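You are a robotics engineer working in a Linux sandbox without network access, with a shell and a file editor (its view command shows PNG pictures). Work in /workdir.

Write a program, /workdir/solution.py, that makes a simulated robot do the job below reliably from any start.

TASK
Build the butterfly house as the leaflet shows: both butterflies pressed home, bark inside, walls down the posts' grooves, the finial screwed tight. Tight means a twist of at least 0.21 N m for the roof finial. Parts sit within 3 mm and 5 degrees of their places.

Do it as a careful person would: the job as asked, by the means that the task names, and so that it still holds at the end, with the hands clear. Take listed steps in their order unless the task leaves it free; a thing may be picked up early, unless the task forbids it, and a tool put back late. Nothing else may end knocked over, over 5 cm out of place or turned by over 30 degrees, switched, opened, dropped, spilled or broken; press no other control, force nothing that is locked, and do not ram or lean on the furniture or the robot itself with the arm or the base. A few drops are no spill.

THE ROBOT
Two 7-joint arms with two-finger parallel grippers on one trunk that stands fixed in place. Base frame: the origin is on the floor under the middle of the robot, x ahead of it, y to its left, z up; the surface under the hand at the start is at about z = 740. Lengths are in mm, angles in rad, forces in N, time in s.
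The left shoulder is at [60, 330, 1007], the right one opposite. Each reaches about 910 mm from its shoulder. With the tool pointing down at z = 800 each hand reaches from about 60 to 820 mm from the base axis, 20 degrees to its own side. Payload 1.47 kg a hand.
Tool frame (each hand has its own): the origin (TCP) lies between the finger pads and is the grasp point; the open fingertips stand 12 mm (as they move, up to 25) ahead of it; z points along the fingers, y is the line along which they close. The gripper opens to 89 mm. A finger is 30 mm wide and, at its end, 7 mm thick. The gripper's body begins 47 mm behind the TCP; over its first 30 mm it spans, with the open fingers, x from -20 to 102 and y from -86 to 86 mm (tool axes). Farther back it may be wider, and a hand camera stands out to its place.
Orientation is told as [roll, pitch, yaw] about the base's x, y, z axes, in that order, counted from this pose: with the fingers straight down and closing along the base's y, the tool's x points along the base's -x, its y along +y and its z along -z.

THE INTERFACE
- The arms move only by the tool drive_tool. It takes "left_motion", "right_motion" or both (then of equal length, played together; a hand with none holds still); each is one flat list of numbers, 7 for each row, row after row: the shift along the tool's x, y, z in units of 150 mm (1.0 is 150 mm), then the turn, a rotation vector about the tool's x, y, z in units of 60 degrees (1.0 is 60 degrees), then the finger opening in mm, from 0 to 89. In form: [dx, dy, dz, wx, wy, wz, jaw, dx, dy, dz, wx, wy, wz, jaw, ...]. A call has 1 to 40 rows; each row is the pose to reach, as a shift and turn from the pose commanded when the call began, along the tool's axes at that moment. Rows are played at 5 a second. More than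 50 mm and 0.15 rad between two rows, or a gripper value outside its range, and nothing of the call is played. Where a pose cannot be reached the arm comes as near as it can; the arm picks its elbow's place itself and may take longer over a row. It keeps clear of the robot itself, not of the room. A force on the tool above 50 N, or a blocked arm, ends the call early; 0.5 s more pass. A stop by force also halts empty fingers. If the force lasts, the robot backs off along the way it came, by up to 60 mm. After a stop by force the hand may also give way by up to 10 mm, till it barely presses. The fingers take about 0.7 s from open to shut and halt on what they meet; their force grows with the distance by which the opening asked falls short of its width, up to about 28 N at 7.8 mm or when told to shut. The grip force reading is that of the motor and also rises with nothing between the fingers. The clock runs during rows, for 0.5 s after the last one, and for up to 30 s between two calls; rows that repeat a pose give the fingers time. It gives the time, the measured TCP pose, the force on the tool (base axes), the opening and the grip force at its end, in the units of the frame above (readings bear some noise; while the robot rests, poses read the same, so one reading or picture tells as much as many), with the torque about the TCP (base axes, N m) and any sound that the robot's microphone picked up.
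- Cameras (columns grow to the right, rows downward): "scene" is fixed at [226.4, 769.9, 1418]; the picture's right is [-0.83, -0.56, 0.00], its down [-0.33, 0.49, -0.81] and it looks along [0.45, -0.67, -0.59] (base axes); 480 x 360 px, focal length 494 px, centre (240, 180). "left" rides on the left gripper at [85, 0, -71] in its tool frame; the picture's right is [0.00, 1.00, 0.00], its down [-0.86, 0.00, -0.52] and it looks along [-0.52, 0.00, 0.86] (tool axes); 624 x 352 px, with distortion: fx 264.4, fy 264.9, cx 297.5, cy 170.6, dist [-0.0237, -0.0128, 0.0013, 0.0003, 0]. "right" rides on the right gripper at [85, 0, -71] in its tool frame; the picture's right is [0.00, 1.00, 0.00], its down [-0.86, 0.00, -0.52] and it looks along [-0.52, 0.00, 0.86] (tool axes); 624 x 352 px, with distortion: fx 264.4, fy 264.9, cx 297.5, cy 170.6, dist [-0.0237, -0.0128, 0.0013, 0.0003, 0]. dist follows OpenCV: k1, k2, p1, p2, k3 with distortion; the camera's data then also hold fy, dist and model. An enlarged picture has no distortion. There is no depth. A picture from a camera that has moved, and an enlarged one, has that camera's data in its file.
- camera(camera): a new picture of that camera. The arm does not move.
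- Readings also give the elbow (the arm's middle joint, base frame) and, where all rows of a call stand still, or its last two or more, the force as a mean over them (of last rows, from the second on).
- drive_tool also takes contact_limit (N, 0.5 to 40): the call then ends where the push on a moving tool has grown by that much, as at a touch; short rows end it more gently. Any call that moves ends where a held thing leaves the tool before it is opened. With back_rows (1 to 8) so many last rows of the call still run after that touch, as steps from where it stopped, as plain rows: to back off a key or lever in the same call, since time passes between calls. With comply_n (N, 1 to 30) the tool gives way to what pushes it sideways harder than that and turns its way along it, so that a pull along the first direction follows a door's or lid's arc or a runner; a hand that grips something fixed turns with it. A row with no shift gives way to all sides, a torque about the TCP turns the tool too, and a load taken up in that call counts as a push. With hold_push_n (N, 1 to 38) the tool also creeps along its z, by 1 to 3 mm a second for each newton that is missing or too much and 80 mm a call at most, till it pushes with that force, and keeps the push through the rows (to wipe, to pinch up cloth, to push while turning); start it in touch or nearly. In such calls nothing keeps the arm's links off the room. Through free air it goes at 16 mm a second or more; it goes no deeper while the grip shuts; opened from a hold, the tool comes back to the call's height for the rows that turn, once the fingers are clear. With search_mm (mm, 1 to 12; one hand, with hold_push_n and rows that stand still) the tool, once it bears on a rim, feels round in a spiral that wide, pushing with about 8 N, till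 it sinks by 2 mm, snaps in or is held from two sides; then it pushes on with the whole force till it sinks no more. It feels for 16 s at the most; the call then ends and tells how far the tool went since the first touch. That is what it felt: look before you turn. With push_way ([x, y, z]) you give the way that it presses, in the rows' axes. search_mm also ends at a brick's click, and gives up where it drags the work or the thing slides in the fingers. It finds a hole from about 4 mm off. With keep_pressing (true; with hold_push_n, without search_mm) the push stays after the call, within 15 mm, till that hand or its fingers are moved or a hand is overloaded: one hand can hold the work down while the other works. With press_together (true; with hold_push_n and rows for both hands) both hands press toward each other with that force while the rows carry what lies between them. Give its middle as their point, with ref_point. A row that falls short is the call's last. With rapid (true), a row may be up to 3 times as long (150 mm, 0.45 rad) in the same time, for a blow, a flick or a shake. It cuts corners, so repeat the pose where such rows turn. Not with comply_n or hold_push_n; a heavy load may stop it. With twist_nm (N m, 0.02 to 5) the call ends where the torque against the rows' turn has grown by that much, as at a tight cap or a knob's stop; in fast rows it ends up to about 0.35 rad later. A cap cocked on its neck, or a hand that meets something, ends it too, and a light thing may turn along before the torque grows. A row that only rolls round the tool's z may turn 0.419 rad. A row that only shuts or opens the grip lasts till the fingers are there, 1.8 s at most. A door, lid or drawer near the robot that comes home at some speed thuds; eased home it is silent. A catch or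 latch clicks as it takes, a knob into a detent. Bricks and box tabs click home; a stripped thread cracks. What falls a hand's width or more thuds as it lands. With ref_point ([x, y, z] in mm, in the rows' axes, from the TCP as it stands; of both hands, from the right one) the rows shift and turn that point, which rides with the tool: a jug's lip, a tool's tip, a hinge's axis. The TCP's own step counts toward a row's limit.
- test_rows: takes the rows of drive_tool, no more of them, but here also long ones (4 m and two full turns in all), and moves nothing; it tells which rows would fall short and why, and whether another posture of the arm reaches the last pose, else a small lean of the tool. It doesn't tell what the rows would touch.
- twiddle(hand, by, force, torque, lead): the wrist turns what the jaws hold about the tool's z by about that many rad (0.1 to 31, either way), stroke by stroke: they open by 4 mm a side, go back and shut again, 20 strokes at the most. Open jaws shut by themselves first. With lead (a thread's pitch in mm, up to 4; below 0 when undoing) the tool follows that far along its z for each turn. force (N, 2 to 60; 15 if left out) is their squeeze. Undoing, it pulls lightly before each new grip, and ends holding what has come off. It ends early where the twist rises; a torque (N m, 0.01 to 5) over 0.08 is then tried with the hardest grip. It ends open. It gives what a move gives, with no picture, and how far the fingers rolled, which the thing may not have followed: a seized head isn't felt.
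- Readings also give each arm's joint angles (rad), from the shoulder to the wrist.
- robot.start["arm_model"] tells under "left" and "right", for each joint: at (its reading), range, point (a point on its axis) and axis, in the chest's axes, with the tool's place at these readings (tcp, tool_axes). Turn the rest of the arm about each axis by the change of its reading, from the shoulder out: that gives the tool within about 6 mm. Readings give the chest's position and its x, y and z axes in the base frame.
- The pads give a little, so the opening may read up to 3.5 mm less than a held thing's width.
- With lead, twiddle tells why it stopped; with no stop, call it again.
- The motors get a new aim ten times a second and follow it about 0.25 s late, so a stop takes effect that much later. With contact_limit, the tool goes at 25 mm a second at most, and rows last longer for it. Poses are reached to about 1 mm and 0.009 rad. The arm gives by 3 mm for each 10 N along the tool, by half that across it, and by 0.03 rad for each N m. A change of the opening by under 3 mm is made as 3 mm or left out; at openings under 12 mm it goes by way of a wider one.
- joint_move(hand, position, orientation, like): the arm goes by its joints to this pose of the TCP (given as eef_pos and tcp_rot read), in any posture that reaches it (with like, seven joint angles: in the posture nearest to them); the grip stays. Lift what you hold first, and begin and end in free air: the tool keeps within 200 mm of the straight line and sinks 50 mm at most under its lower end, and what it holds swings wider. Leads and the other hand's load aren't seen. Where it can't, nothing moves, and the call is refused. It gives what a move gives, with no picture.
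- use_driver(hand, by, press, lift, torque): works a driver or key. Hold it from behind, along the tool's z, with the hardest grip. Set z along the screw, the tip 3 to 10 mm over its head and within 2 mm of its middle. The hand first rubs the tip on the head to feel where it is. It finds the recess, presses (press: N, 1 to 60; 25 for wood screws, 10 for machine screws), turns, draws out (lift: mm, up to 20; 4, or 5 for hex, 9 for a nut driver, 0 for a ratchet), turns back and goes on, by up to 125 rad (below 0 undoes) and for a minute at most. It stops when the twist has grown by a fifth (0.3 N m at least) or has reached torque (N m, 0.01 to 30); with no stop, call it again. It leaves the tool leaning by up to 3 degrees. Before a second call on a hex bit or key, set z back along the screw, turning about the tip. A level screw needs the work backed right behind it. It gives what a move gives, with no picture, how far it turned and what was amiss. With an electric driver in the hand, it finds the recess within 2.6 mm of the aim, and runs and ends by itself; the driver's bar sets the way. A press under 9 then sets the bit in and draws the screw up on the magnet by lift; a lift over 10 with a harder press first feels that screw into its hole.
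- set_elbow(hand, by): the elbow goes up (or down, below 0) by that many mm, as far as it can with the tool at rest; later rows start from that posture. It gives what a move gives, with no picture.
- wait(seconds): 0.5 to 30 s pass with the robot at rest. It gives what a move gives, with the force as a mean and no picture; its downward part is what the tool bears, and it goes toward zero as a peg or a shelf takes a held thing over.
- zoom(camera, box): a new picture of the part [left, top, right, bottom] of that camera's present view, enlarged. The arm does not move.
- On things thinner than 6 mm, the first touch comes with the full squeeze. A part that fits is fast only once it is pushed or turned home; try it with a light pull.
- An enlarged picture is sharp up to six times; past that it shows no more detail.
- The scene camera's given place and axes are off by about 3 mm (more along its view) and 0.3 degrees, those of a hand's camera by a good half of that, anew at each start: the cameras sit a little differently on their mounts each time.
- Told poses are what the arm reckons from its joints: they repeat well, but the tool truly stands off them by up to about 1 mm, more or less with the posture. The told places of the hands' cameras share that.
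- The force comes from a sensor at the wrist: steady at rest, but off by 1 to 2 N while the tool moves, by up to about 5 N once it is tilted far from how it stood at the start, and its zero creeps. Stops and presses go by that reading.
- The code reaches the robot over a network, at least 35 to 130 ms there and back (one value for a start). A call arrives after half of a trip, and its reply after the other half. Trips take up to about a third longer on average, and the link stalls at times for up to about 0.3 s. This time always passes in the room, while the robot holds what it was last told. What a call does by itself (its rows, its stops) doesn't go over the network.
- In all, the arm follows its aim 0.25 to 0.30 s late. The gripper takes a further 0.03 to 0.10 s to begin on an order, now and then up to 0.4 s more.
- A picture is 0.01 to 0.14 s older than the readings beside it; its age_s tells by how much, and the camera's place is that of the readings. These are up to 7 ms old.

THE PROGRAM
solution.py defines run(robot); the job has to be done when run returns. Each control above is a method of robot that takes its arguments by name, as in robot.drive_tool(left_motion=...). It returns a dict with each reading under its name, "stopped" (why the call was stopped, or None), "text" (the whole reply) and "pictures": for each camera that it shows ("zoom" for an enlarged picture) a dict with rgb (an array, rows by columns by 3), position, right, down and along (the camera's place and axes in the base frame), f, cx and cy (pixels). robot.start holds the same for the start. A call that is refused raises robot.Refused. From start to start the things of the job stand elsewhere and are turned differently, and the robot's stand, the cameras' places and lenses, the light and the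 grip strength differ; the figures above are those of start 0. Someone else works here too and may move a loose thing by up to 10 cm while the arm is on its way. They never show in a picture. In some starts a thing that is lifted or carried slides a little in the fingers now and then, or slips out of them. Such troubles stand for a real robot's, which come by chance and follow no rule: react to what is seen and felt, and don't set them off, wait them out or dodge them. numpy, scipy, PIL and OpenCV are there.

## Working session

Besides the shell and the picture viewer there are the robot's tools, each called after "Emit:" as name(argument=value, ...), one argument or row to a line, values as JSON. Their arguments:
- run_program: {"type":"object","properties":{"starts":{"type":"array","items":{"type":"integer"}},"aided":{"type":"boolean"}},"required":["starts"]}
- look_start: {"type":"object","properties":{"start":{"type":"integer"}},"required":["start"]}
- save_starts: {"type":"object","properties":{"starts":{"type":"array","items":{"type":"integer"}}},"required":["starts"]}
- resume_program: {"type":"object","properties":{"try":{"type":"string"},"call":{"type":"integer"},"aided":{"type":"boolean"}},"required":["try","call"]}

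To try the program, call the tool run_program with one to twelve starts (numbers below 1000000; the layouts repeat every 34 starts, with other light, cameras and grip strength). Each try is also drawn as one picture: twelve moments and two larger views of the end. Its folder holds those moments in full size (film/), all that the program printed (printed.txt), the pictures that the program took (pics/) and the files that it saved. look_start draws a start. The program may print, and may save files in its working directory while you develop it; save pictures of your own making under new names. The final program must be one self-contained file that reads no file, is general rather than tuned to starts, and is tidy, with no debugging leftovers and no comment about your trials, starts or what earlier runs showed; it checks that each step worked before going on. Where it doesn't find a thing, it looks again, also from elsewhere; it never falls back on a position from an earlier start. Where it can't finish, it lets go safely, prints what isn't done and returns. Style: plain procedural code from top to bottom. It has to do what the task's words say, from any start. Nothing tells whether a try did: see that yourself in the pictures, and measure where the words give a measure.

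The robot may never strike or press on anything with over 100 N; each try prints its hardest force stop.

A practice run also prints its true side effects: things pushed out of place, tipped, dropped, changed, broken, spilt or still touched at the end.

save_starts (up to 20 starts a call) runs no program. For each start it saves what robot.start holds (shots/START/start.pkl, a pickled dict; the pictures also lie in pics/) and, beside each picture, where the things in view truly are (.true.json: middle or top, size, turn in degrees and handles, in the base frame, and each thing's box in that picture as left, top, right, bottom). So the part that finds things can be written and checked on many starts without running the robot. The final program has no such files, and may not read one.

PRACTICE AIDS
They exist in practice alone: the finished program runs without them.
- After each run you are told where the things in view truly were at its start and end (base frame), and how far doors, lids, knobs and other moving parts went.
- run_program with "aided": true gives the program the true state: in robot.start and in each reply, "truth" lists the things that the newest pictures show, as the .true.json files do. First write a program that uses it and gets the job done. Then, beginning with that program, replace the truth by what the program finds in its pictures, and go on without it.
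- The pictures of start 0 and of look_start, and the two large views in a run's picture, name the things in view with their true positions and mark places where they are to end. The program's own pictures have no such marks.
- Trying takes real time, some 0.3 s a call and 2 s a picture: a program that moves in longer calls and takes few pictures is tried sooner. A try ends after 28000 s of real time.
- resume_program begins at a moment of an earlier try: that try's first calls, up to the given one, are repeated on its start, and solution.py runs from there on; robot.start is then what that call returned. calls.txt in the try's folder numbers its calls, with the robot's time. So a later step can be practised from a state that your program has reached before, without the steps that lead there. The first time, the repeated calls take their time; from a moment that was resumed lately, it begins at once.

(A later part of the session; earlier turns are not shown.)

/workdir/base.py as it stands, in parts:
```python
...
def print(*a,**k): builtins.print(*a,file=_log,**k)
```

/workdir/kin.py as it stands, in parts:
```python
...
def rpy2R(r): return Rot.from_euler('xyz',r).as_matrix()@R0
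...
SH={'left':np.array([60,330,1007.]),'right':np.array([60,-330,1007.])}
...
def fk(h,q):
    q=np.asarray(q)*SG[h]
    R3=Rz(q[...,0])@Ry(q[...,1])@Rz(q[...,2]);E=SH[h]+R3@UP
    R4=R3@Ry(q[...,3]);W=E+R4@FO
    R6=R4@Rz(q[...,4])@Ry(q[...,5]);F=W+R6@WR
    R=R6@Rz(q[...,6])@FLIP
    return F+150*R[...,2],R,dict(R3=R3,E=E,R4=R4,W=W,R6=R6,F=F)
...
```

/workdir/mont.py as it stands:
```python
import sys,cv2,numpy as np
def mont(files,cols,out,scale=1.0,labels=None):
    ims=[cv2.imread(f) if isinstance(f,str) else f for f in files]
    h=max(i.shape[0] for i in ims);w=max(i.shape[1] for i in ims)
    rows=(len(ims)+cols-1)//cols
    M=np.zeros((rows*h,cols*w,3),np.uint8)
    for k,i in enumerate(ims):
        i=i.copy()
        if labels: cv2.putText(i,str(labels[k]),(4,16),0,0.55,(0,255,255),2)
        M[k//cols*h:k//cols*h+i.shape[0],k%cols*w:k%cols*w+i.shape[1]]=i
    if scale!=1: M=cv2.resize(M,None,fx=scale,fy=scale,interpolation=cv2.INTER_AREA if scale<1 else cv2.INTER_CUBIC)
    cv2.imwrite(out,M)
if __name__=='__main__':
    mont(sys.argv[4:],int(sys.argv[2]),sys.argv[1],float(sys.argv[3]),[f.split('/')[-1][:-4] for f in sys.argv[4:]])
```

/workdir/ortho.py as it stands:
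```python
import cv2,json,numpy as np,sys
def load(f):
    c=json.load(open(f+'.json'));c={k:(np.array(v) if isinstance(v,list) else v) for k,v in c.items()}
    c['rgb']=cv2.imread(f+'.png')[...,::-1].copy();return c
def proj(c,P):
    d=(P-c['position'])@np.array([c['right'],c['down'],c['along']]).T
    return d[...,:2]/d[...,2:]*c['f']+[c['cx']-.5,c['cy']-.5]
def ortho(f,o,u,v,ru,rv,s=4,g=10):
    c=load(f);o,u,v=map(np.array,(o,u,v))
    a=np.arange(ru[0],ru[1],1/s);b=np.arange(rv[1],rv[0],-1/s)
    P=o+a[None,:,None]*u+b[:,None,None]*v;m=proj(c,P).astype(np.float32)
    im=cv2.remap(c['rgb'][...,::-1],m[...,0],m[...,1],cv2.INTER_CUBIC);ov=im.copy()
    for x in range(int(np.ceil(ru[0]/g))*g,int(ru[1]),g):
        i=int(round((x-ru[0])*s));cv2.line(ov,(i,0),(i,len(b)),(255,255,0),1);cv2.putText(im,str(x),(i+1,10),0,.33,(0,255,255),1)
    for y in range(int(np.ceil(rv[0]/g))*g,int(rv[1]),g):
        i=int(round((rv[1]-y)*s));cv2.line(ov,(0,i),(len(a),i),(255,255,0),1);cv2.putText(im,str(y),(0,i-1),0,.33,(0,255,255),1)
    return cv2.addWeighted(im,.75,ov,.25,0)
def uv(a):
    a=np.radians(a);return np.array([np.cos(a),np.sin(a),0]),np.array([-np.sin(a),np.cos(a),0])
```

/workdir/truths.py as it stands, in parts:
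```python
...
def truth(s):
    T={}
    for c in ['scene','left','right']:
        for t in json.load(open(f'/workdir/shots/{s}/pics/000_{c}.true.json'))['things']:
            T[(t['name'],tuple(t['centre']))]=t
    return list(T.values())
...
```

```bash
cd /workdir; cat src/c_fit.py; cat dev.py; cat kin.py; cat base.py
```

```text
# ---------------------------------------------------------------- fitting a model to the edges in pictures

def project(view, points):
    """Pixels and depths of points."""
    d = at(view["from base"], points)
    depth = np.maximum(d[..., 2], 1.0)
    return d[..., :2] / depth[..., None] * view["f"] + view["centre"], d[..., 2]


def in_picture(view, pixels, border=0):
    height, width = view["rgb"].shape[:2]
    return (pixels >= border).all(-1) & (pixels[..., 0] <= width - 1 - border) & (pixels[..., 1] <= height - 1 - border)


def hidden(points, eye, blockers):
    """Which points have a solid between them and the eye. A blocker is (solids, pose, how far it is widened)."""
    covered = np.zeros(len(points), bool)
    for solids, T, widen in blockers:
        start, end = at(inv(T), points), at(inv(T), eye)
        way = end - start
        for piece in solids:
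            middle = (piece["low"] + piece["high"]) / 2
            nearest = np.clip(((middle - start) * way).sum(1) / (way * way).sum(1), 0, 1)
            near = ~covered & (norm(start + nearest[:, None] * way - middle) < norm(piece["high"] - middle) + widen + 1)
            if near.any():
                planes = piece["planes"]
                offset = start[near] @ planes[:, :3].T + planes[:, 3] - widen
                rate = way[near] @ planes[:, :3].T
                t = -offset / np.where(np.abs(rate) < 1e-9, 1e-9, rate)
                enter, leave = np.where(rate <= -1e-9, t, 0).max(1), np.where(rate > -1e-9, t, 1).min(1)
                covered[near] = np.maximum(enter, 0) < np.minimum(leave, 1)
    return covered


def visible_edges(model, T, view, blockers, most=350):
    """Edge points that a view should show: their places, pixels, normals in the picture and lengths in pixels."""
    eye = view["eye"]
    sight = at(inv(T), eye) - model["edge"]
    outline = ((sight * model["n1"]).sum(1) > 0) != ((sight * model["n2"]).sum(1) > 0)
    use = outline | ~model["smooth"]
    points = at(T, model["edge"][use])
    pixels, depth = project(view, points)
    along = project(view, at(T, (model["edge"] + model["along"])[use]))[0] - pixels
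    length = norm(along) * ((depth > 30) & in_picture(view, pixels, 4))
    spacing = max(3.0, length.sum() / (2 * most))
    count = np.diff(np.floor(np.cumsum(np.r_[0, length]) / spacing))
    index = np.flatnonzero(count)
    index = index[~hidden(points[index], eye, [(model["solids"], T, -0.12)] + blockers)]
    return points[index], pixels[index], unit(along[index]) @ np.array([[0, 1], [-1, 0]]), count[index] * spacing


def pixel_rates(view, points, normals, about):
    """How far each point moves along its normal in the picture for a shift and a turn about a point."""
    d = at(view["from base"], points)
    rate = np.c_[normals, -(normals * d[:, :2]).sum(1) / d[:, 2]] * (view["f"] / d[:, 2:]) @ view["from base"][:3, :3]
    return np.c_[rate, np.cross(points - about, rate)]


def edge_peaks(view, pixels, normals, reach):
    """The changes of colour met along each normal: their offsets in pixels and their strengths (0 to 1)."""
    offsets = np.arange(-reach - 2, reach + 3, dtype=float)
    line = pixels[:, None] + offsets[:, None] * normals[:, None]
    across = (normals @ np.array([[0, 1], [-1, 0]]))[:, None]
    profile = sum(cv2.remap(view["smooth"], (line + k * across).astype(np.float32), None, cv2.INTER_LINEAR,
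                            borderMode=cv2.BORDER_REPLICATE) for k in (-1.5, 0, 1.5)) / 3
    slope = norm(profile[:, 2:] - profile[:, :-2]) / 2
    before, here, after = slope[:, :-2], slope[:, 1:-1], slope[:, 2:]
    contrast = here / (1.5 + 0.018 * profile[:, 2:-2].mean(-1))
    strength = contrast ** 2 / (1 + contrast ** 2) * ((here > before) & (here >= after))
    for k in (2, 3):
        wider = np.pad(here, ((0, 0), (k, k)))
        strength *= here > 0.3 * np.maximum(wider[:, :-2 * k], wider[:, 2 * k:])
    where = offsets[2:-2] + 0.5 * (after - before) / np.maximum(2 * here - before - after, 1e-6) * (strength > 0)
    best = np.argsort(-strength, axis=1)[:, :min(8, reach + 1)]
    return np.take_along_axis(where, best, 1), np.take_along_axis(strength, best, 1)


def doubt(shift, tilt, yaw, height=None):
    """Standard errors of a pose in the base's axes (mm and degrees), as a matrix."""
    return np.diag([shift, shift, shift if height is None else height, tilt * DEG, tilt * DEG, yaw * DEG])


def search_edges(rates, where, strength, weight, start, spread):
    """A random search, narrowing down, for the step that brings the most edge points onto peaks."""
    centre, root = start, np.eye(len(start)) * spread
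    reach = int(np.abs(where).max()) + 2
    grid = np.arange(-reach, reach + 0.1, 0.5)
    rows = np.arange(len(rates))[:, None]
    for _ in range(7):
        blur = np.clip(0.35 * np.median(norm(rates @ root)), 1.2, 6)
        table = (strength[..., None] * np.exp(-0.5 * ((where[..., None] - grid) / blur) ** 2)).max(1)
        table = (table - table.mean(1, keepdims=True) * min(1, reach / blur / 8)) * weight[:, None]
        tries = centre + RNG.normal(size=(700, len(start))) @ root.T
        tries[0] = centre
        cell = np.clip(np.rint((rates @ (tries - start).T + reach) * 2).astype(int), 0, len(grid) - 1)
        score = table[rows, cell].sum(0) / weight.sum() - 0.004 * (tries ** 2).sum(1)
        elite = tries[np.argsort(-score)[:40]]
        centre = elite[:10].mean(0)
        root = np.linalg.cholesky((elite - centre).T @ (elite - centre) / 40 + 1e-8 * np.eye(len(start)))
    return centre


def fit_edges(model, T0, errors, views, blockers, about=None, searches=1):
    """The pose near T0, within its standard errors, at which the model's edges lie on those in the views.

    Views from other arm postures than the last one's get a small shift of their own. Returns the pose, the share
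    of the edges found, and the standard errors that remain."""
    about = at(T0, model["middle"]) if about is None else about
    stands = [s for s in dict.fromkeys(v["stand"] for v in views) if s != views[-1]["stand"]]
    state = np.zeros(6 + 3 * len(stands))
    result = dict(pose=T0, match=0.0, errors=errors, about=about, length=0.0)
    stages = [1.0, 0.5][:searches] + [None, None]
    for number, spread in enumerate(stages):
        step = errors @ state[:6]
        T = shifted(turned(T0, step[3:], about), step[:3])
        rates, where, strength, weight = [], [], [], []
        for view in views:
            own = slice(6 + 3 * stands.index(view["stand"]), 9 + 3 * stands.index(view["stand"])) \
                if view["stand"] in stands else None
            nudge = 0.8 * state[own] if own else np.zeros(3)
            points, pixels, normals, length = visible_edges(model, shifted(T, nudge), view, blockers + view["blockers"])
            if len(points) < 5:
                continue
            rate = pixel_rates(view, points, normals, about + step[:3])
            full = np.zeros((len(points), len(state)))
            full[:, :6] = rate @ errors
            if own:
                full[:, own] = 0.8 * rate[:, :3]
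            reach = int(np.clip(2.5 * spread * np.percentile(norm(full), 80), 7, 70)) if spread else 7
            peaks = edge_peaks(view, pixels, normals, reach)
            for store, value in zip((rates, where, strength, weight), (full, *peaks, length)):
                store.append(value)
        if not rates:
            return result
        rates, where, strength, weight = map(np.concatenate, (rates, where, strength, weight))
        start = state
        if spread:
            few = slice(None, None, 1 + len(rates) // 400)
            state = search_edges(rates[few], where[few], strength[few], weight[few], start, spread)
        for blur in (2.0, 1.5, 1.2, 1.0, 1.0) if number < len(stages) - 1 else (1.0, 0.8, 0.7, 0.7):
            miss = where - (rates @ (state - start))[:, None]
            likely = strength * np.exp(-0.5 * (miss / blur) ** 2)
            best = likely.argmax(1)[:, None]
            miss, likely = np.take_along_axis(miss, best, 1)[:, 0], likely.max(1)
            trust = likely * weight / 12
            information = (rates * trust[:, None]).T @ rates + np.eye(len(state))
            state = state + np.linalg.solve(information, rates.T @ (trust * miss) - state)
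    step = errors @ state[:6]
    found = (strength * np.exp(-0.5 * ((where - (rates @ (state - start))[:, None]) / 1.2) ** 2)).max(1)
    left = errors @ np.linalg.cholesky(np.linalg.inv(information)[:6, :6])
    return dict(pose=shifted(turned(T0, step[3:], about), step[:3]), match=found @ weight / weight.sum(),
                errors=left, about=about + step[:3], length=weight.sum())


def error_at(fit, point):
    """The standard error of a fit at a point, along the base's axes."""
    return norm(fit["errors"][:3] + np.cross(fit["errors"][3:].T, point - fit["about"]).T)


def make_view(picture, stand, correction=(0, 0, 0)):
    """A picture with its camera's pose; the correction is a shift of the camera along its own axes."""
    axes = np.array([picture["right"], picture["down"], picture["along"]], float).T
    axes = Rotation.from_matrix(axes).as_matrix()
    eye = picture["position"] + axes @ correction
    rgb = np.asarray(picture["rgb"])
    return dict(rgb=rgb, smooth=cv2.GaussianBlur(rgb.astype(np.float32), (0, 0), 0.7), f=picture["f"], stand=stand,
                centre=np.array([picture["cx"], picture["cy"]]) - 0.5, eye=eye, blockers=[],
                **{"from base": inv(pose(eye, axes))})
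import sys,os,json,time
sys.path.insert(0,'/workdir')
import glob as _g
for _f in sorted(_g.glob('/workdir/src/*.py')): exec(compile(open(_f).read(),_f,'exec'))
from ortho import load
from mont import mont
np.set_printoptions(precision=2,suppress=True,linewidth=170)
def V(f,corr=(0,0,0)):
    c=load(f);return make_view(c,tuple(np.round(c['position']/3)),corr)
def draw(view,items,blockers=[],scale=1,im=None):
    im=cv2.resize(view['rgb'][...,::-1],None,fx=scale,fy=scale,interpolation=cv2.INTER_CUBIC) if im is None else im
    for model,T in items:
        p,px,n,l=visible_edges(model,T,view,blockers+view['blockers'],most=900)
        if not len(p): continue
        w,s=edge_peaks(view,px,n,7);ok=(s*np.exp(-.5*(w/1.2)**2)).max(1)>.3
        for q,o in zip(px,ok): cv2.circle(im,tuple(np.rint(((q+.5)*scale-.5)*8).astype(int)),5,(0,255,0) if o else (255,0,255),-1,cv2.LINE_AA,3)
    return im
def ypr(T):
    return np.r_[T[:3,3],Rotation.from_matrix(T[:3,:3]).as_euler('ZYX')/DEG]
import numpy as np
from scipy.spatial.transform import Rotation as Rot
D=np.pi/180
X,Y,Z=np.eye(3)
R0=np.diag([-1.,1,-1])
def rot(v): return Rot.from_rotvec(v).as_matrix()
def rpy2R(r): return Rot.from_euler('xyz',r).as_matrix()@R0
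def R2rpy(R): return Rot.from_matrix(R@R0).as_euler('xyz')
SH={'left':np.array([60,330,1007.]),'right':np.array([60,-330,1007.])}
SG={'left':np.array([-1,1,-1,1,-1,1,-1.]),'right':np.ones(7)}
LO=np.array([-3.054,-2.024,-3.054,-.05,-3.054,-1.658,-3.054]);HI=np.array([3.054,2.059,3.054,3.159,3.054,3.106,3.054])
def Rz(a):
    c,s=np.cos(a),np.sin(a);o=np.zeros_like(c)
    return np.stack([c,-s,o,s,c,o,o,o,o+1],-1).reshape(np.shape(a)+(3,3))
def Ry(a):
    c,s=np.cos(a),np.sin(a);o=np.zeros_like(c)
    return np.stack([c,o,s,o,o+1,o,-s,o,c],-1).reshape(np.shape(a)+(3,3))
UP=np.array([52.5,0,293.]);FO=np.array([-77.5,0,342.5]);WR=np.array([-76,0,97.])
FLIP=np.diag([-1.,-1,1])
def fk(h,q):
    q=np.asarray(q)*SG[h]
    R3=Rz(q[...,0])@Ry(q[...,1])@Rz(q[...,2]);E=SH[h]+R3@UP
    R4=R3@Ry(q[...,3]);W=E+R4@FO
    R6=R4@Rz(q[...,4])@Ry(q[...,5]);F=W+R6@WR
    R=R6@Rz(q[...,6])@FLIP
    return F+150*R[...,2],R,dict(R3=R3,E=E,R4=R4,W=W,R6=R6,F=F)
def ik(h,p,R,n=180):
    q7=np.linspace(-3.0,3.0,n)
    R6=R@FLIP@Rz(-q7);W=p-150*R[:,2]-R6@WR-SH[h]
    d=np.linalg.norm(W,axis=1);a,b=np.linalg.norm(UP),np.linalg.norm(FO)
    c=(d*d-a*a-b*b)/(2*a*b);ok=np.abs(c)<1
    q7,R6,W,d,c=q7[ok],R6[ok],W[ok],d[ok],c[ok]
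    q4=np.arccos(c)+np.arctan2(52.5,293)+np.arctan2(77.5,342.5)
    w4=UP@Ry(q4)+FO
    w6=np.einsum('nij,ni->nj',R6,W)
    c=w4[:,2]/np.hypot(w6[:,0],w6[:,2]);ok=np.abs(c)<1
    q7,R6,q4,w4,w6,c=[np.concatenate([v[ok]]*2) for v in(q7,R6,q4,w4,w6,c)]
    sg=np.repeat([1,-1],ok.sum())
    q6=-np.arctan2(w6[:,0],w6[:,2])+sg*np.arccos(c)
    w5=np.einsum('nij,nj->ni',Ry(q6),w6)
    q5=np.arctan2(w4[:,1],w4[:,0])-np.arctan2(w5[:,1],w5[:,0])
    R3=R6@Ry(-q6)@Rz(-q5)@Ry(-q4)
    q1=np.arctan2(R3[:,1,2],R3[:,0,2]);q2=np.arccos(np.clip(R3[:,2,2],-1,1));q3=np.arctan2(R3[:,2,1],-R3[:,2,0])
    Q=np.r_[np.c_[q1,q2,q3,q4,q5,q6,q7],np.c_[q1+np.pi,-q2,q3+np.pi,q4,q5,q6,q7]]
    Q=((Q+np.pi)%(2*np.pi)-np.pi)*SG[h]
    return Q[((Q>LO)&(Q<HI)).all(1)]
if __name__=='__main__':
    import pickle,time
    np.set_printoptions(precision=3,suppress=True,linewidth=160)
    for s in(0,9):
        st=pickle.load(open(f'shots/{s}/start.pkl','rb'))
        for h in SH:
            q=st[h+'_joint angles'];p,R,_=fk(h,q)
            print(p,st[h+'_eef_pos'],R2rpy(R),_['E'],st[h+'_elbow'])
            t=time.time();Q=ik(h,p,R);print(time.time()-t,len(Q),np.abs(fk(h,Q)[0]-p).max(),np.abs(fk(h,Q)[1]-R).max(),Q[np.argmin(np.abs(Q-q).max(1))],q)
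import sys; sys.path.insert(0,'/workdir')
import time,os,pickle
from kin import *
np.set_printoptions(precision=2,suppress=True,linewidth=160)
CAM=np.array([85,0,-71.])
def toolR(head,tilt,spin=0):
    "tool z tilted from straight down toward heading; spin 0: camera behind"
    return Rz(np.array(head*D))@Ry(np.array(-tilt*D))@R0@Rz(np.array(spin*D))
class H:
    def __init__(s,robot):
        s.r=robot; s.last=robot.start
        s.jaw={h:min(89,max(0,robot.start[h+'_finger_gap'])) for h in('left','right')}
        s.n=0;s.cmd={h:s.pose(h) for h in SH}
    def pose(s,h): return np.array(s.last[h+'_eef_pos']),rpy2R(s.last[h+'_tcp_rot'])
    def rep(s,w,h,p,R,t):
        q,Q=s.pose(h);L=s.last
        print(w,h[0],np.round(p,1),'err',np.round(q-p,1),np.round(Rot.from_matrix(R.T@Q).as_rotvec()/D,1),(L['stopped'] or '')[:90],'F',L[h+'_ft_force'],'gap',L[h+'_finger_gap'],L[h+'_finger_force'],'t',L['t'],'M',L[h+'_moment'],[ (k,v) for k,v in L.items() if not k.startswith(('stopped','left_','right_','chest','left joints','right joints')) and k not in('t','text','stopped','pictures','truth')])
    def move(s,h,p=None,R=None,jaw=None,step=40,astep=.14,hold=1,**kw):
        p0,Ra=s.cmd[h]
        p=p0 if p is None else np.array(p,float); R=Ra if R is None else R
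        if jaw is not None: s.jaw[h]=jaw
        d=Ra.T@(p-p0); w=Rot.from_matrix(Ra.T@R).as_rotvec()
        n=int(max(1,np.ceil(np.linalg.norm(d)/step),np.ceil(np.linalg.norm(w)/astep)))
        rows=[]
        for k in list(range(1,n+1))+[n]*hold: rows+=list(d*k/n/150)+list(w*k/n/(60*D))+[s.jaw[h]]
        t=time.time()
        s.last=s.r.drive_tool(**{h+'_motion':[float(x) for x in rows]},**kw)
        s.rep('move',h,p,R,t);s.cmd[h]=(p,R)
        if s.last['stopped'] or 'hold_push_n' in kw or np.linalg.norm(s.pose(h)[0]-p)>4: s.cmd[h]=s.pose(h)
        return s.last
    def rel(s,h,d,**kw): return s.move(h,s.cmd[h][0]+d,**kw)
    def grip(s,h,jaw,hold=2):
        s.jaw[h]=jaw;t=time.time()
        s.last=s.r.drive_tool(**{h+'_motion':[0,0,0,0,0,0,jaw]*hold})
        s.rep('grip',h,*s.pose(h),t)
    def go(s,h,p,R):
        p=np.array(p,float);Q=ik(h,p,R)
        if not len(Q): print('NO IK',p);return False
        q0=np.array(s.last[h+'_joint angles']);E=fk(h,Q)[2]['E']
        c=np.linalg.norm(Q-q0,axis=1)-E[:,2]/100+5*np.maximum(0,np.maximum(Q-HI,LO-Q)+.2).sum(1)
        q=Q[np.argmin(c)];t=time.time()
        try: s.last=s.r.joint_move(hand=h,position=[float(x) for x in p],orientation=[float(x) for x in R2rpy(R)],like=[float(x) for x in q])
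        except s.r.Refused as e: print('refused',e,q);return False
        s.rep('go',h,p,R,t);s.cmd[h]=(p,R);return True
    def zoom(s,cam,P,z):
        if cam=='scene':
            c=s.r.start['pictures']['scene'];pos,A,f,cx,cy,w,hh=c['position'],np.array([c['right'],c['down'],c['along']]),c['f'],c['cx'],c['cy'],480,360
        else:
            c=s.r.start['pictures'][cam];p,R=s.pose(cam);pos=p+R@CAM;A=np.array([[0,1,0],[-.855,0,-.518],[-.518,0,.855]])@R.T;f,cx,cy,w,hh=c['f'],c['cx'],c['cy'],624,352
        d=A@(np.array(P,float)-pos);u=cx+f*d[0]/d[2];v=cy+f*d[1]/d[2]
        a,b=w/z/2,hh/z/2
        u=np.clip(u,a,w-a);v=np.clip(v,b,hh-b)
        r=s.r.zoom(camera=cam,box=[float(u-a),float(v-b),float(u+a),float(v+b)])
        s.n+=1
        return r['pictures']['zoom']
    def aim(s,h,P,dist,head,off,inview=15):
        "camera looks at P, its ray off deg from straight down toward heading; ray lies inview deg from the tool's z"
        R=toolR(head,off-inview);ray=toolR(head,off)[:,2]
        return s.go(h,np.array(P)-dist*ray-R@CAM,R)
import builtins
_log=open('log.txt','a',buffering=1) if 'runs' in os.getcwd() else sys.stdout
def print(*a,**k): builtins.print(*a,file=_log,**k)
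```

View /workdir/start0/pics/000_scene.png

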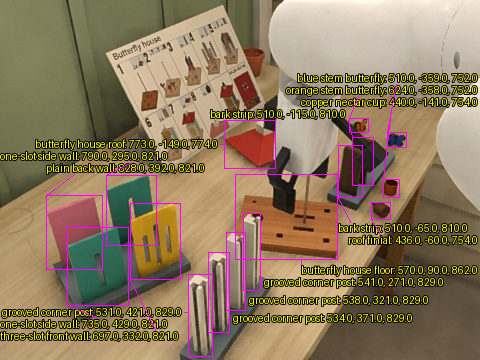

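```bash
cd /workdir; cat t1.py; ls runs/006_start0/pics | grep png | tr '\n' ' '; ls tmp; cat truths.py; cat lay.py; python3 -c "
from truths import truth
import json
t=truth(0)
print(json.dumps(t)[:3500])"
```

```text
t=__import__('time').time()
from dev import *
print('load',time.time()-t,{k:len(v['edge']) for k,v in SHAPES.items()})
P='runs/006_start0/pics/%03d_zoom'
ims=[]
def go(kind,T,pics,e=doubt(3,1,2),show=None):
    vs=[V(P%i) for i in pics];t=time.time()
    r=fit_edges(SHAPES[kind],T,e,vs,[],searches=2)
    print(kind,ypr(r['pose']),'match %.2f'%r['match'],error_at(r,r['about']),'%.2fs'%(time.time()-t))
    for i in show or [0]: ims.append(draw(vs[i],[(SHAPES[kind],r['pose'])]))
    return r['pose']
T=yawed(115,(570,90,740))@pose((0,33,0))
for p in([5,6],[11],[18,19,20,21,22],[43,44]): go('floor',T,p,show=[-1] if p[0]==18 else [0]);
ims=ims[2:]
go('post',yawed(-176,(538,321,749)),[27,24])
go('post rack',yawed(94,(536,346,740)),[32,24])
go('bark rack',yawed(-90,(510,-156,740)),[46,43])
go('bark',yawed(0,(510,-115,748)),[44])
go('wall rack',yawed(-112,(762.5,362,740)),[35,37])
go('front wall',yawed(-112,(697,332,746)),[36,37,35],doubt(3,2,2),[0,1])
go('side wall',yawed(-112,(735,429,746)),[38,35],doubt(3,2,2))
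go('roof',yawed(-22,(773,-149,740)),[59,58])
go('cup',yawed(0,(440,-141,740)),[53],doubt(3,.1,.1,.5))
go('finial',pose((436,-60,754),rot(Z*-90*DEG)@rot(X*92*DEG))@pose((0,0,-20)),[55],doubt(3,1,15,.5)) if 0 else go('finial',pose((436,-60,754),rot(Z*65*DEG)@rot(X*92*DEG))@pose((0,0,-20)),[55],doubt(3,1,15,.5))
go('orange butterfly',pose((624,-358,752),rot(Z*-104*DEG)@rot(X*80*DEG))@pose((0,-2,-29.5)),[48],doubt(3,2,3,.5))
go('blue butterfly',pose((510,-359,752),rot(Z*-152*DEG)@rot(X*80*DEG))@pose((0,-2,-29.5)),[51],doubt(3,2,3,.5))
mont(ims,3,'tmp/a.png')
000_left.png 000_right.png 000_scene.png 005_zoom.png 006_zoom.png 007_zoom.png 008_zoom.png 009_zoom.png 011_zoom.png 012_zoom.png 013_zoom.png 014_zoom.png 015_zoom.png 018_zoom.png 019_zoom.png 020_zoom.png 021_zoom.png 022_zoom.png 024_zoom.png 025_zoom.png 026_zoom.png 027_zoom.png 028_zoom.png 031_zoom.png 032_zoom.png 033_zoom.png 035_zoom.png 036_zoom.png 037_zoom.png 038_zoom.png 039_zoom.png 043_zoom.png 044_zoom.png 046_zoom.png 048_zoom.png 051_zoom.png 053_zoom.png 055_zoom.png 058_zoom.png 059_zoom.png 061_zoom.png 062_zoom.png 063_zoom.png a.png
b.png
import json,glob
def truth(s):
    T={}
    for c in ['scene','left','right']:
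        for t in json.load(open(f'/workdir/shots/{s}/pics/000_{c}.true.json'))['things']:
            T[(t['name'],tuple(t['centre']))]=t
    return list(T.values())
if __name__=='__main__':
  names=['floor','roof','finial','cup','orange','blue','bark']
  for s in range(34):
    T=truth(s)
    o=f'{s:2d} '
    for n in names:
        for t in T:
            if (n in t['name'] and not (n=='roof' and 'finial' in t['name'])): o+=f"{n[:3]}({t['centre'][0]:.0f},{t['centre'][1]:.0f},{t['yaw']:.0f}{'' if t['tilt']==0 else ',t%d'%t['tilt']}) "
    print(o)
  for s in range(34):
    T=truth(s)
    o=f'{s:2d} '
    for n in ['post','back','side','front']:
        for t in T:
            if (n in t['name']): o+=f"{n[:1]}({t['centre'][0]:.0f},{t['centre'][1]:.0f},{t['yaw']:.0f}{'' if t['tilt']==0 else ',t%d'%t['tilt']}) "
    print(o)
import cv2,numpy as np
from truths import truth
from mont import mont
ims=[]
S=0.33
def px(p): return (int((560-p[1])*S),int((950-p[0])*S))
def rect(im,c,sz,yaw,col):
    a=np.radians(yaw);u=np.array([np.cos(a),np.sin(a)]);v=np.array([-u[1],u[0]])
    P=[px(np.array(c[:2])+u*sz[0]/2*i+v*sz[1]/2*j) for i,j in((1,1),(1,-1),(-1,-1),(-1,1))]
    cv2.polylines(im,[np.array(P)],True,col,1)
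    return u,v
for s in range(34):
    im=np.full((200,380,3),255,np.uint8)
    for sh in(330,-330): cv2.circle(im,px((60,sh)),int(660*S),(200,200,200),1)
    T=truth(s)
    for t in T:
        col={'floor':(0,100,200),'roof':(0,0,255),'finial':(0,0,0),'cup':(0,140,255),'butterfly':(0,180,0),'strip':(0,50,100),'wall':(180,160,0),'post':(100,100,100)}[t['name'].split()[-1]]
        u,v=rect(im,t['centre'],t['size'],t['yaw'],col)
        if 'floor' in t['name']: cv2.circle(im,px(np.array(t['centre'][:2])+v*27),2,col,-1)
    g=(150,120,100)
    P=[t for t in T if 'post' in t['name']]; rect(im,np.mean([t['centre'] for t in P],0),(205,55),P[0]['yaw'],g)
    P=[t for t in T if 'wall' in t['name']]; rect(im,np.mean([t['centre'] for t in P],0),(208,135),P[0]['yaw'],g)
    P=[t for t in T if 'bark' in t['name']]; a,b=np.array(P[0]['centre']),np.array(P[1]['centre']); rect(im,a+(b-a)*1.7,(230,64),P[0]['yaw'],g)
    cv2.rectangle(im,(0,0),(379,199),(0,0,0),1);cv2.putText(im,str(s),(4,16),0,.5,(0,0,0),1)
    ims.append(im)
mont(ims,5,'tmp/a.png')
[{"name": "butterfly house floor", "centre": [570.0, 90.0, 862.0], "size": [144.0, 198.0, 244.0], "yaw": 115.0, "tilt": 0, "foot_top_z": [740.0, 984.0], "box": [400, 99, 586, 290]}, {"name": "grooved corner post", "centre": [531.0, 421.0, 829.0], "size": [20.0, 20.0, 161.0], "yaw": 94.0, "tilt": 0, "foot_top_z": [749.0, 910.0], "box": [638, 151, 641, 223]}, {"name": "grooved corner post", "centre": [534.0, 371.0, 829.0], "size": [20.0, 20.0, 161.0], "yaw": 94.0, "tilt": 0, "foot_top_z": [749.0, 910.0], "box": [618, 152, 665, 226]}, {"name": "grooved corner post", "centre": [538.0, 321.0, 829.0], "size": [20.0, 20.0, 161.0], "yaw": -176.0, "tilt": 0, "foot_top_z": [749.0, 910.0], "box": [592, 153, 674, 230]}, {"name": "grooved corner post",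 "centre": [541.0, 271.0, 829.0], "size": [20.0, 20.0, 161.0], "yaw": -176.0, "tilt": 0, "foot_top_z": [749.0, 910.0], "box": [564, 155, 664, 232]}, {"name": "plain back wall", "centre": [828.0, 392.0, 821.0], "size": [80.0, 6.0, 149.0], "yaw": -112.0, "tilt": 2, "foot_top_z": [746.0, 895.0], "box": [538, 265, 621, 343]}, {"name": "one-slot side wall", "centre": [735.0, 429.0, 821.0], "size": [80.0, 6.0, 149.0], "yaw": -112.0, "tilt": 2, "foot_top_z": [746.0, 895.0], "box": [574, 232, 658, 313]}, {"name": "one-slot side wall", "centre": [790.0, 295.0, 821.0], "size": [80.0, 6.0, 149.0], "yaw": -112.0, "tilt": 2, "foot_top_z": [746.0, 895.0], "box": [504, 257, 592, 335]}, {"name": "three-slot front wall", "centre": [697.0, 332.0, 821.0], "size": [80.0, 6.0, 149.0], "yaw": -112.0, "tilt": 2, "foot_top_z": [746.0, 895.0], "box": [542, 222, 637, 302]}, {"name": "bark strip", "centre": [510.0, -65.0, 810.0], "size": [10.0, 40.0, 125.0], "yaw": -90.0, "tilt": 0, "foot_top_z": [748.0, 873.0], "box": [367, 129, 403, 197]}, {"name": "bark strip", "centre": [510.0, -115.0, 810.0], "size": [10.0, 40.0, 125.0], "yaw": -90.0, "tilt": 0, "foot_top_z": [748.0, 873.0], "box": [334, 129, 358, 197]}, {"name": "butterfly house roof", "centre": [773.0, -149.0, 774.0], "size": [148.0, 148.0, 69.0], "yaw": -22.0, "tilt": 0, "foot_top_z": [740.0, 809.0], "box": [267, 221, 361, 289]}, {"name": "copper nectar cup", "centre": [440.0, -141.0, 754.0], "size": [30.0, 30.0, 28.0], "yaw": 152.0, "tilt": 0, "foot_top_z": [740.0, 768.0], "box": [312, 81, 336, 107]}, {"name": "roof finial", "centre": [436.0, -60.0, 754.0], "size": [29.0, 29.0, 40.0], "yaw": -103.0, "tilt": 92, "foot_top_z": [737.0, 771.0], "box": [372, 72, 400, 104]}, {"name": "orange stem butterfly", "centre": [624.0, -358.0, 752.0], "size":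 [48.0, 34.0, 59.0], "yaw": -104.0, "tilt": 80, "foot_top_z": [730.0, 774.0], "box": [177, 179, 209, 210]}, {"name": "blue stem butterfly", "centre": [510.0, -359.0, 752.0], "size": [48.0, 34.0, 59.0], "yaw": -152.0, "tilt": 80, "foot_top_z": [730.0, 774.0], "box": [166, 119, 205, 150]}]
```

```bash
cd /workdir; P=runs/006_start0/pics; python3 mont.py tmp/a.png 3 1 $P/005_zoom.png $P/018_zoom.png $P/024_zoom.png $P/035_zoom.png $P/043_zoom.png $P/046_zoom.png $P/048_zoom.png $P/051_zoom.png $P/055_zoom.png $P/058_zoom.png $P/062_zoom.png $P/063_zoom.png
```

```text
(no output)
```

View /workdir/tmp/a.png

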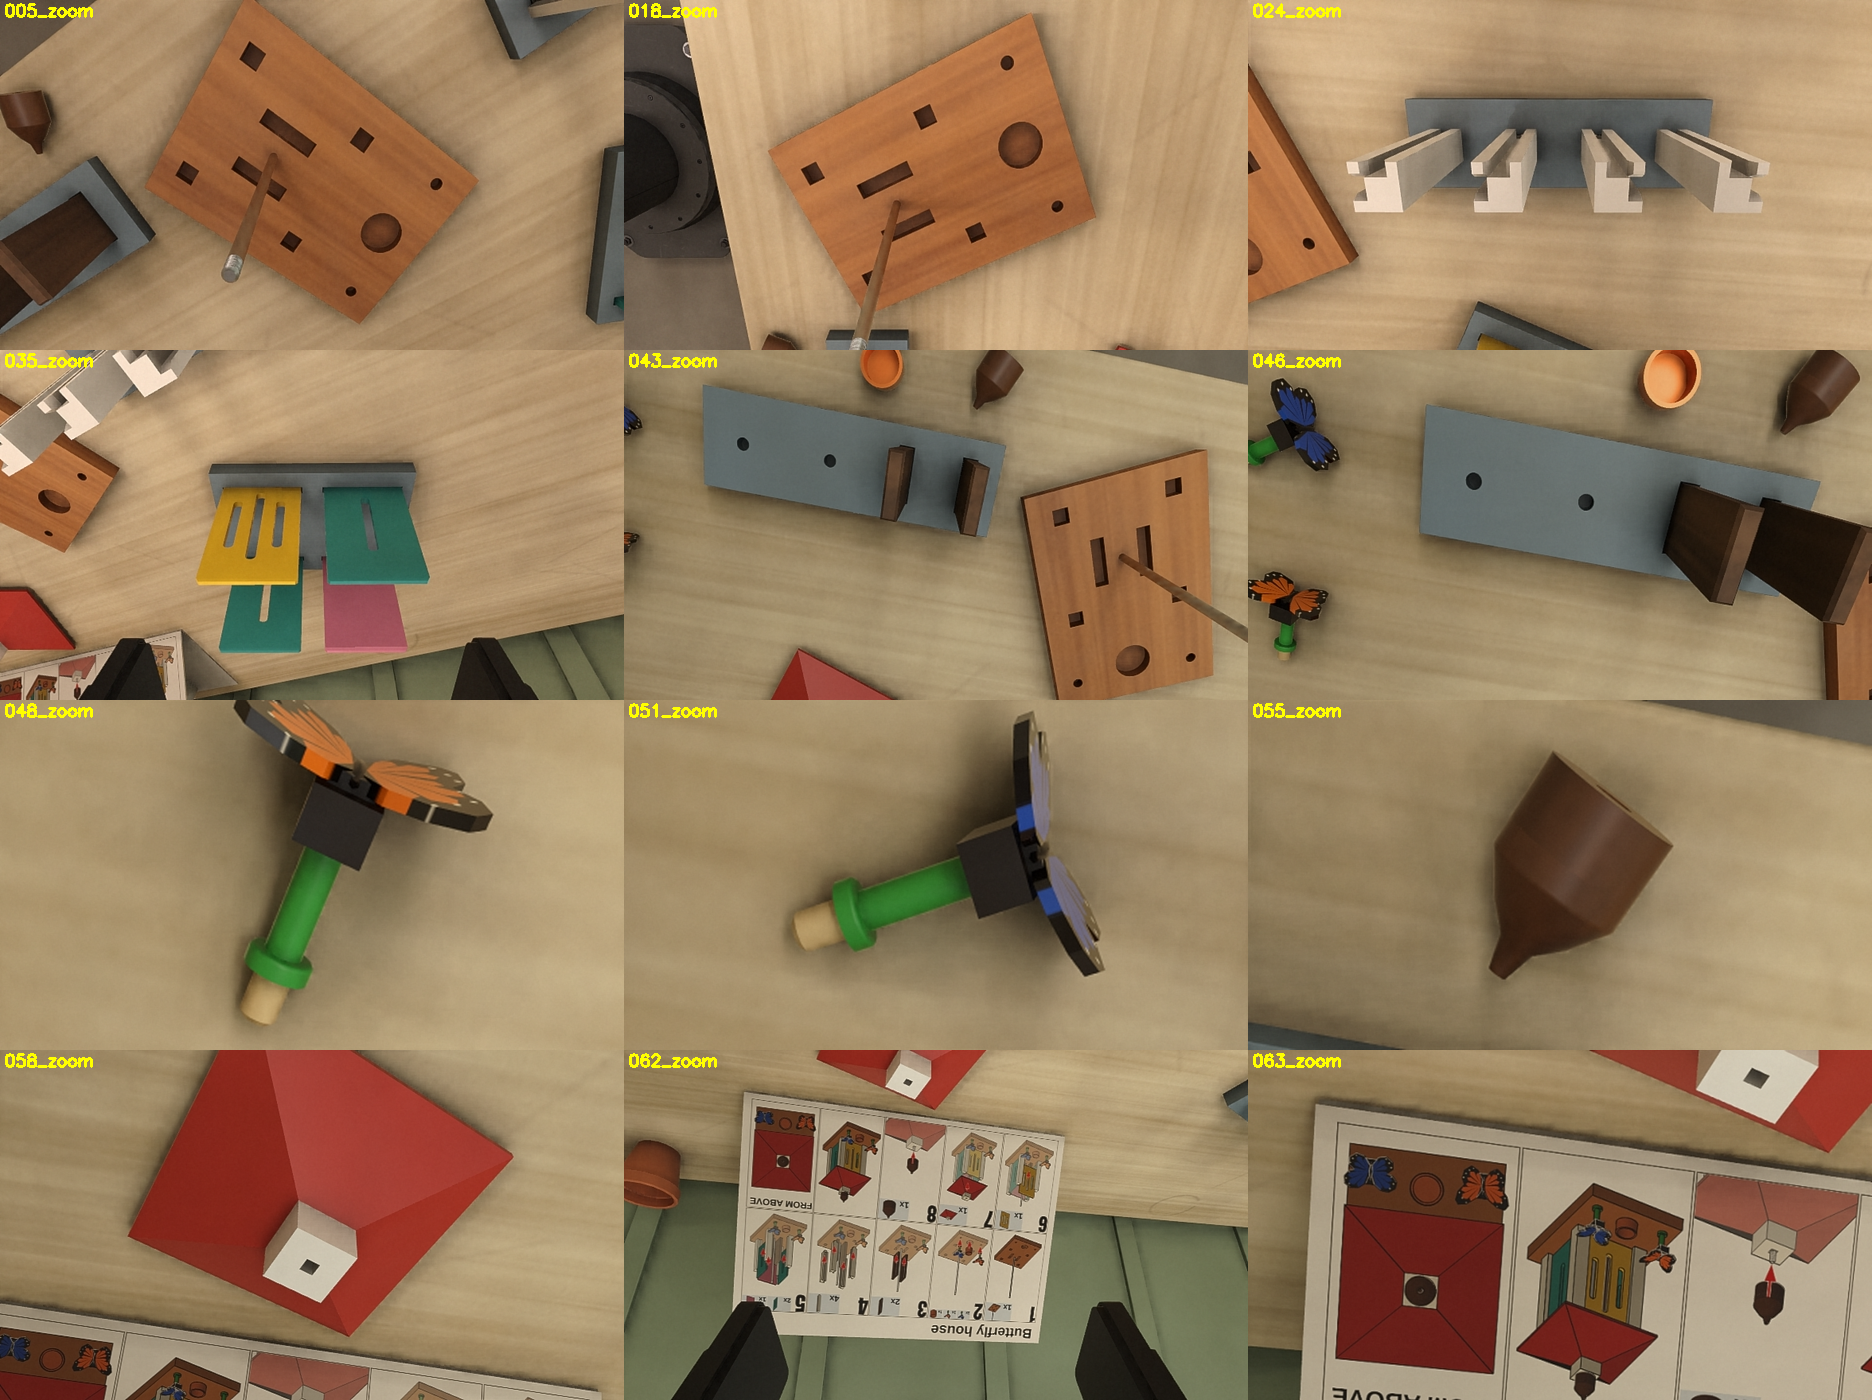

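```bash
cd /workdir; python3 - <<'E'
import pickle,numpy as np
from kin import *
np.set_printoptions(precision=2,suppress=True,linewidth=170)
e=[];ch=[]
for s in range(34):
    st=pickle.load(open(f'shots/{s}/start.pkl','rb'))
    for h in SH:
        p,R,_=fk(h,st[h+'_joint angles']);e.append(np.r_[p-st[h+'_eef_pos'],Rot.from_matrix(R.T@rpy2R(st[h+'_tcp_rot'])).as_rotvec()/D,st[h+'_eef_pos']])
    ch.append(st['chest position'])
e=np.array(e);print(np.abs(e[:,:6]).max(0),e[::2,6:].min(0),e[::2,6:].max(0),e[1::2,6:].min(0),e[1::2,6:].max(0));print(np.ptp(ch,axis=0))
print(st.keys());print({k:v for k,v in st['pictures']['left'].items() if k!='rgb'})
E
cat runs/006_start0/pics/005_zoom.json; cat runs/008_start0/log.txt | cut -c1-260 | head -40; head -30 runs/008_start0/calls.txt | cut -c1-200
```

```text
[0.82 1.17 0.93 0.17 0.15 0.19] [315.2  88.3 992.8] [ 539.5  669.9 1094.2] [ 352.  -296.9  993.5] [ 612.4  -88.7 1101.5]
[0.4 0.5 0.4]
dict_keys(['stopped', 'text', 't', 'left_eef_pos', 'left_tcp_rot', 'left_ft_force', 'left_moment', 'left_finger_gap', 'left_finger_force', 'left_joint angles', 'left_elbow', 'right_eef_pos', 'right_tcp_rot', 'right_ft_force', 'right_moment', 'right_finger_gap', 'right_finger_force', 'right_joint angles', 'right_elbow', 'chest position', 'chest axes', 'pictures', 'arm_model'])
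{'position': array([ 374.2,  191.4, 1102.9]), 'right': array([-0.,  1., -0.]), 'down': array([0.86, 0.  , 0.52]), 'along': array([ 0.52, -0.  , -0.86]), 'f': 264.4, 'cx': 297.5, 'cy': 170.6, 'fy': 264.9, 'dist': array([-0.02, -0.01,  0.  ,  0.  ,  0.  ]), 'model': 'radial', 'age_s': 0.026}
{"position": [500.3, 130.3, 1140.3], "right": [0.5024, 0.8646, 0.0034], "down": [0.7551, -0.4407, 0.4854], "along": [0.4212, -0.2413, -0.8743], "f": 511.5, "cx": 314.0, "cy": 337.0, "age_s": 0.103}move r [ 380. -380. 1100.] err [-0.5 -0.2 -0.2] [-0.1 -0.1 -0. ]  F [0.0, 0.1, 0.1] gap 88.8 0.0 t 2.0 M [-0.02, 0.01, 0.01] []
go l [ 697.  332. 1000.] err [-0.4  0.4  0. ] [ 0.   0.  -0.1]  F [-0.1, -0.4, 0.1] gap 88.8 0.1 t 8.5 M [0.05, -0.02, 0.01] []
move l [697. 332. 890.] err [ 0.1 -0.2 -0.2] [ 0.1 -0.  -0.1]  F [-0.2, -0.1, -0.1] gap 88.8 0.1 t 13.7 M [0.02, -0.02, 0.0] []
grip l [697.2 331.9 890.2] err [0. 0. 0.] [0. 0. 0.]  F [-0.2, -0.2, 0.1] gap 80.5 27.7 t 15.4 M [0.04, -0.04, 0.0] []
move l [697. 332. 930.] err [0.5 0.2 0.8] [-0.  -0.1 -0.1]  F [0.1, 0.0, -0.4] gap 80.5 27.7 t 16.4 M [0.01, 0.01, 0.0] []
move l [ 697.  332. 1090.] err [-1.4  0.4 -0.6] [ 0.  -0.1  0.1]  F [0.0, -0.2, -0.2] gap 80.5 28.2 t 18.4 M [0.02, 0.0, -0.01] []
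move l [ 400.  200. 1090.] err [141.7  64.   -1. ] [ 0.2 -0.1 53.5]  F [0.0, -0.4, -0.3] gap 80.5 28.2 t 21.5 M [0.05, 0.0, 0.0] [('left hand out of reach, approached as far as the arm can', 'row 8 (row 8: joint 7 at its end (1 is at the shoulder); short by 16
go r [ 400.   -99.7 1077. ] err [0.4 0.3 0.2] [ 0.2 -0.  -0. ]  F [-0.5, -1.5, -1.7] gap 88.8 0.1 t 25.8 M [0.31, 0.02, -0.06] []
move l [ 400.  200. 1090.] err [ 0.6 -1.1  1. ] [-0.1  0.4 -0.1]  F [0.1, -0.3, -0.4] gap 80.5 27.7 t 28.4 M [0.05, 0.02, 0.0] []
move l [ 697.  332. 1090.] err [-4.8 -5.8 -0.4] [-0.1  0.2  0. ]  F [-0.1, -1.2, -0.3] gap 80.5 27.3 t 30.9 M [0.12, -0.01, 0.0] [('left hand out of reach, approached as far as the arm can', 'row 9 (row 9: the arm is stretched; short by 6.0 mm and 0.0 rad)')]
move l [697. 332. 920.] err [-0.4  2.4  0.6] [ 0.   0.1 -0.2]  F [0.0, -0.2, -0.2] gap 80.5 27.8 t 32.8 M [0.03, 0.0, 0.0] []
move l [697. 332. 887.] err [-0.1  1.4  2.9] [ 0.2 -0.  -0.1] stopped in row 2 (left hand): the force on the tool changed by as much as was asked; the c F [-0.2, -0.6, 0.5] gap 80.5 27.8 t 35.1 M [0.01, -0.03, 0.0] []
grip l [696.9 333.3 889.8] err [0. 0. 0.] [0. 0. 0.]  F [-0.1, -0.1, 0.1] gap 88.8 0.0 t 36.3 M [0.01, -0.01, 0.01] []
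move l [ 696.9  333.4 1079.9] err [-0.3  0.5  0. ] [0. 0. 0.]  F [0.1, 0.0, 0.0] gap 88.8 0.0 t 38.2 M [0.0, 0.01, 0.0] []
go r [ 380. -380. 1100.] err [-0.3  0.   0.2] [-0.1 -0.1  0.2]  F [-0.1, 0.0, 0.0] gap 88.8 0.1 t 40.9 M [0.02, -0.01, 0.0] []
go l [ 400.  300. 1100.] err [0.2 0.  0. ] [-0.1  0.1  0. ]  F [-0.1, -0.4, 0.2] gap 88.8 0.1 t 43.6 M [0.06, -0.01, 0.0] []
go l [ 400.   119.7 1077. ] err [-0.1 -0.4 -0.1] [-0.  -0.1  0.1]  F [-0.2, -0.6, 0.5] gap 88.8 0.1 t 46.1 M [0.09, -0.01, 0.03] []
grip r [ 379.7 -379.9 1100. ] err [0. 0. 0.] [0. 0. 0.]  F [-0.1, 0.0, 0.2] gap 30.0 0.1 t 47.5 M [0.0, -0.01, 0.0] []
go r [ 510.  -65. 1025.] err [-0.3 -0.4  0.3] [ 0.2 -0.1 -0.2]  F [0.0, -0.2, 0.2] gap 30.0 0.0 t 51.8 M [0.03, 0.0, 0.0] []
move r [510. -65. 905.] err [-0.5 -0.1 -0.3] [ 0.1  0.1 -0.1]  F [0.1, 0.1, 0.2] gap 30.0 0.1 t 53.1 M [0.0, 0.01, 0.0] []
move r [510. -65. 875.] err [ 0.   0.6 -0.1] [ 0.   0.1 -0.1]  F [0.0, 0.0, 0.5] gap 30.0 0.0 t 55.1 M [0.01, 0.0, 0.0] []
grip r [509.9 -64.4 874.9] err [0. 0. 0.] [0. 0. 0.]  F [-0.1, 0.0, 0.3] gap 9.9 27.9 t 56.5 M [0.0, -0.01, 0.01] []
move r [510. -65. 915.] err [0.  0.1 0.5] [ 0.   0.  -0.1]  F [-0.1, 0.0, -0.4] gap 9.9 28.0 t 57.5 M [0.01, -0.02, 0.0] []
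move r [ 510.  -65. 1000.] err [-0.1  0.1  0.2] [ 0.   0.1 -0.1]  F [0.0, 0.0, -0.3] gap 9.9 28.4 t 58.9 M [0.01, 0.01, 0.0] []
move r [ 400. -150. 1050.] err [0. 0. 0.] [ 0.1  0.1 -0.1]  F [0.4, -0.1, -0.2] gap 9.9 27.6 t 60.5 M [0.03, 0.05, 0.0] []
go r [ 400. -150. 1050.] err [-0.1 -0.4  0.3] [ 0.   0.1 -0.1]  F [-0.1, -0.1, -0.1] gap 9.9 28.8 t 61.5 M [0.03, -0.01, 0.0] []
refused it found no way there; nothing moved [ 2.8  -0.34 -2.04  1.57  2.83 -1.42 -0.79]
go r [ 400. -150. 1050.] err [-0.1 -0.5  0.2] [ 0.   0.1 -0.1]  F [0.1, -0.2, -0.1] gap 9.9 27.3 t 62.4 M [0.04, 0.02, 0.0] []
move r [ 510.  -65. 1000.] err [ 0.5  0.1 -0.1] [ 0.   0.1 -0.1]  F [0.1, -0.1, 0.1] gap 9.9 28.1 t 64.0 M [0.02, 0.02, -0.01] []
move r [510. -65. 905.] err [-0.1  0.6  0. ] [ 0.   0.1 -0.1]  F [0.2, -0.1, 0.0] gap 9.9 28.0 t 65.4 M [0.03, 0.04, 0.0] []
move r [510. -65. 872.] err [ 0.  -0.3  3. ] [ 0.   0.  -0.1] stopped in row 2 (right hand): the force on the tool changed by as much as was asked; the  F [-0.1, -0.3, 0.6] gap 9.9 27.5 t 67.6 M [-0.02, -0.04, 0.0] []
grip r [510.  -65.3 875. ] err [0. 0. 0.] [0. 0. 0.]  F [-0.1, 0.0, 0.3] gap 30.0 0.2 t 69.0 M [0.02, -0.01, 0.0] []
move r [ 510.  -65. 1000.] err [0.2 1.3 0. ] [ 0.   0.  -0.1]  F [0.1, 0.0, 0.2] gap 30.0 0.1 t 70.6 M [0.01, 0.01, 0.0] []
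grip r [510.3 -64.  999.5] err [0. 0. 0.] [0. 0. 0.]  F [0.1, 0.1, 0.1] gap 30.0 0.0 t 71.5 M [0.0, 0.02, -0.01] []
go r [ 622.6 -357.6  920. ] err [-0.4  0.5  0.6] [-0.4  0.  -0.2]  F [0.4, 0.4, 0.2] gap 30.0 0.1 t 72.7 M [-0.05, 0.06, -0.01] []
move r [ 622.6 -357.6  800. ] err [-0.7 -0.2 -0.3] [-0.2 -0.1 -0.1]  F [0.0, 0.1, -0.1] gap 30.0 0.0 t 74.1 M [0.0, 0.0, 0.0] []
move r [ 622.6 -357.6  770. ] err [-0.2 -0.1  0.1] [-0.2 -0.1 -0.1]  F [0.0, 0.1, 0.0] gap 30.0 0.2 t 76.1 M [-0.01, 0.0, 0.0] []
grip r [ 622.5 -357.7  770. ] err [0. 0. 0.] [0. 0. 0.]  F [0.0, 0.1, -0.1] gap 13.9 28.2 t 77.2 M [-0.01, 0.0, 0.0] []
move r [ 622.6 -357.6  810. ] err [-0.2  0.2  0.4] [-0.2 -0.1 -0.1]  F [0.2, -0.1, 0.1] gap 13.9 28.0 t 78.2 M [0.02, 0.02, 0.0] []
move r [ 622.6 -357.6 1000. ] err [-0.2 -0.2  0.5] [ 0.1 -0.  -0. ]  F [0.2, -0.1, 0.0] gap 13.9 28.1 t 80.0 M [0.02, 0.03, 0.0] []
1 2.0 s drive_tool
2 8.5 s joint_move
3 13.7 s drive_tool
4 15.4 s drive_tool
5 16.4 s drive_tool
6 16.5 s zoom
7 18.4 s drive_tool
8 21.5 s drive_tool
9 25.8 s joint_move
10 25.8 s zoom
11 28.4 s drive_tool
12 28.4 s zoom
13 30.9 s drive_tool
14 32.8 s drive_tool
15 35.1 s drive_tool
16 36.3 s drive_tool
17 38.2 s drive_tool
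18 40.9 s joint_move
19 43.6 s joint_move
20 46.1 s joint_move
21 47.5 s drive_tool
22 51.8 s joint_move
23 53.1 s drive_tool
24 55.1 s drive_tool
25 56.5 s drive_tool
26 57.5 s drive_tool
27 57.5 s camera
28 58.9 s drive_tool
29 60.5 s drive_tool
30 61.5 s joint_move
```

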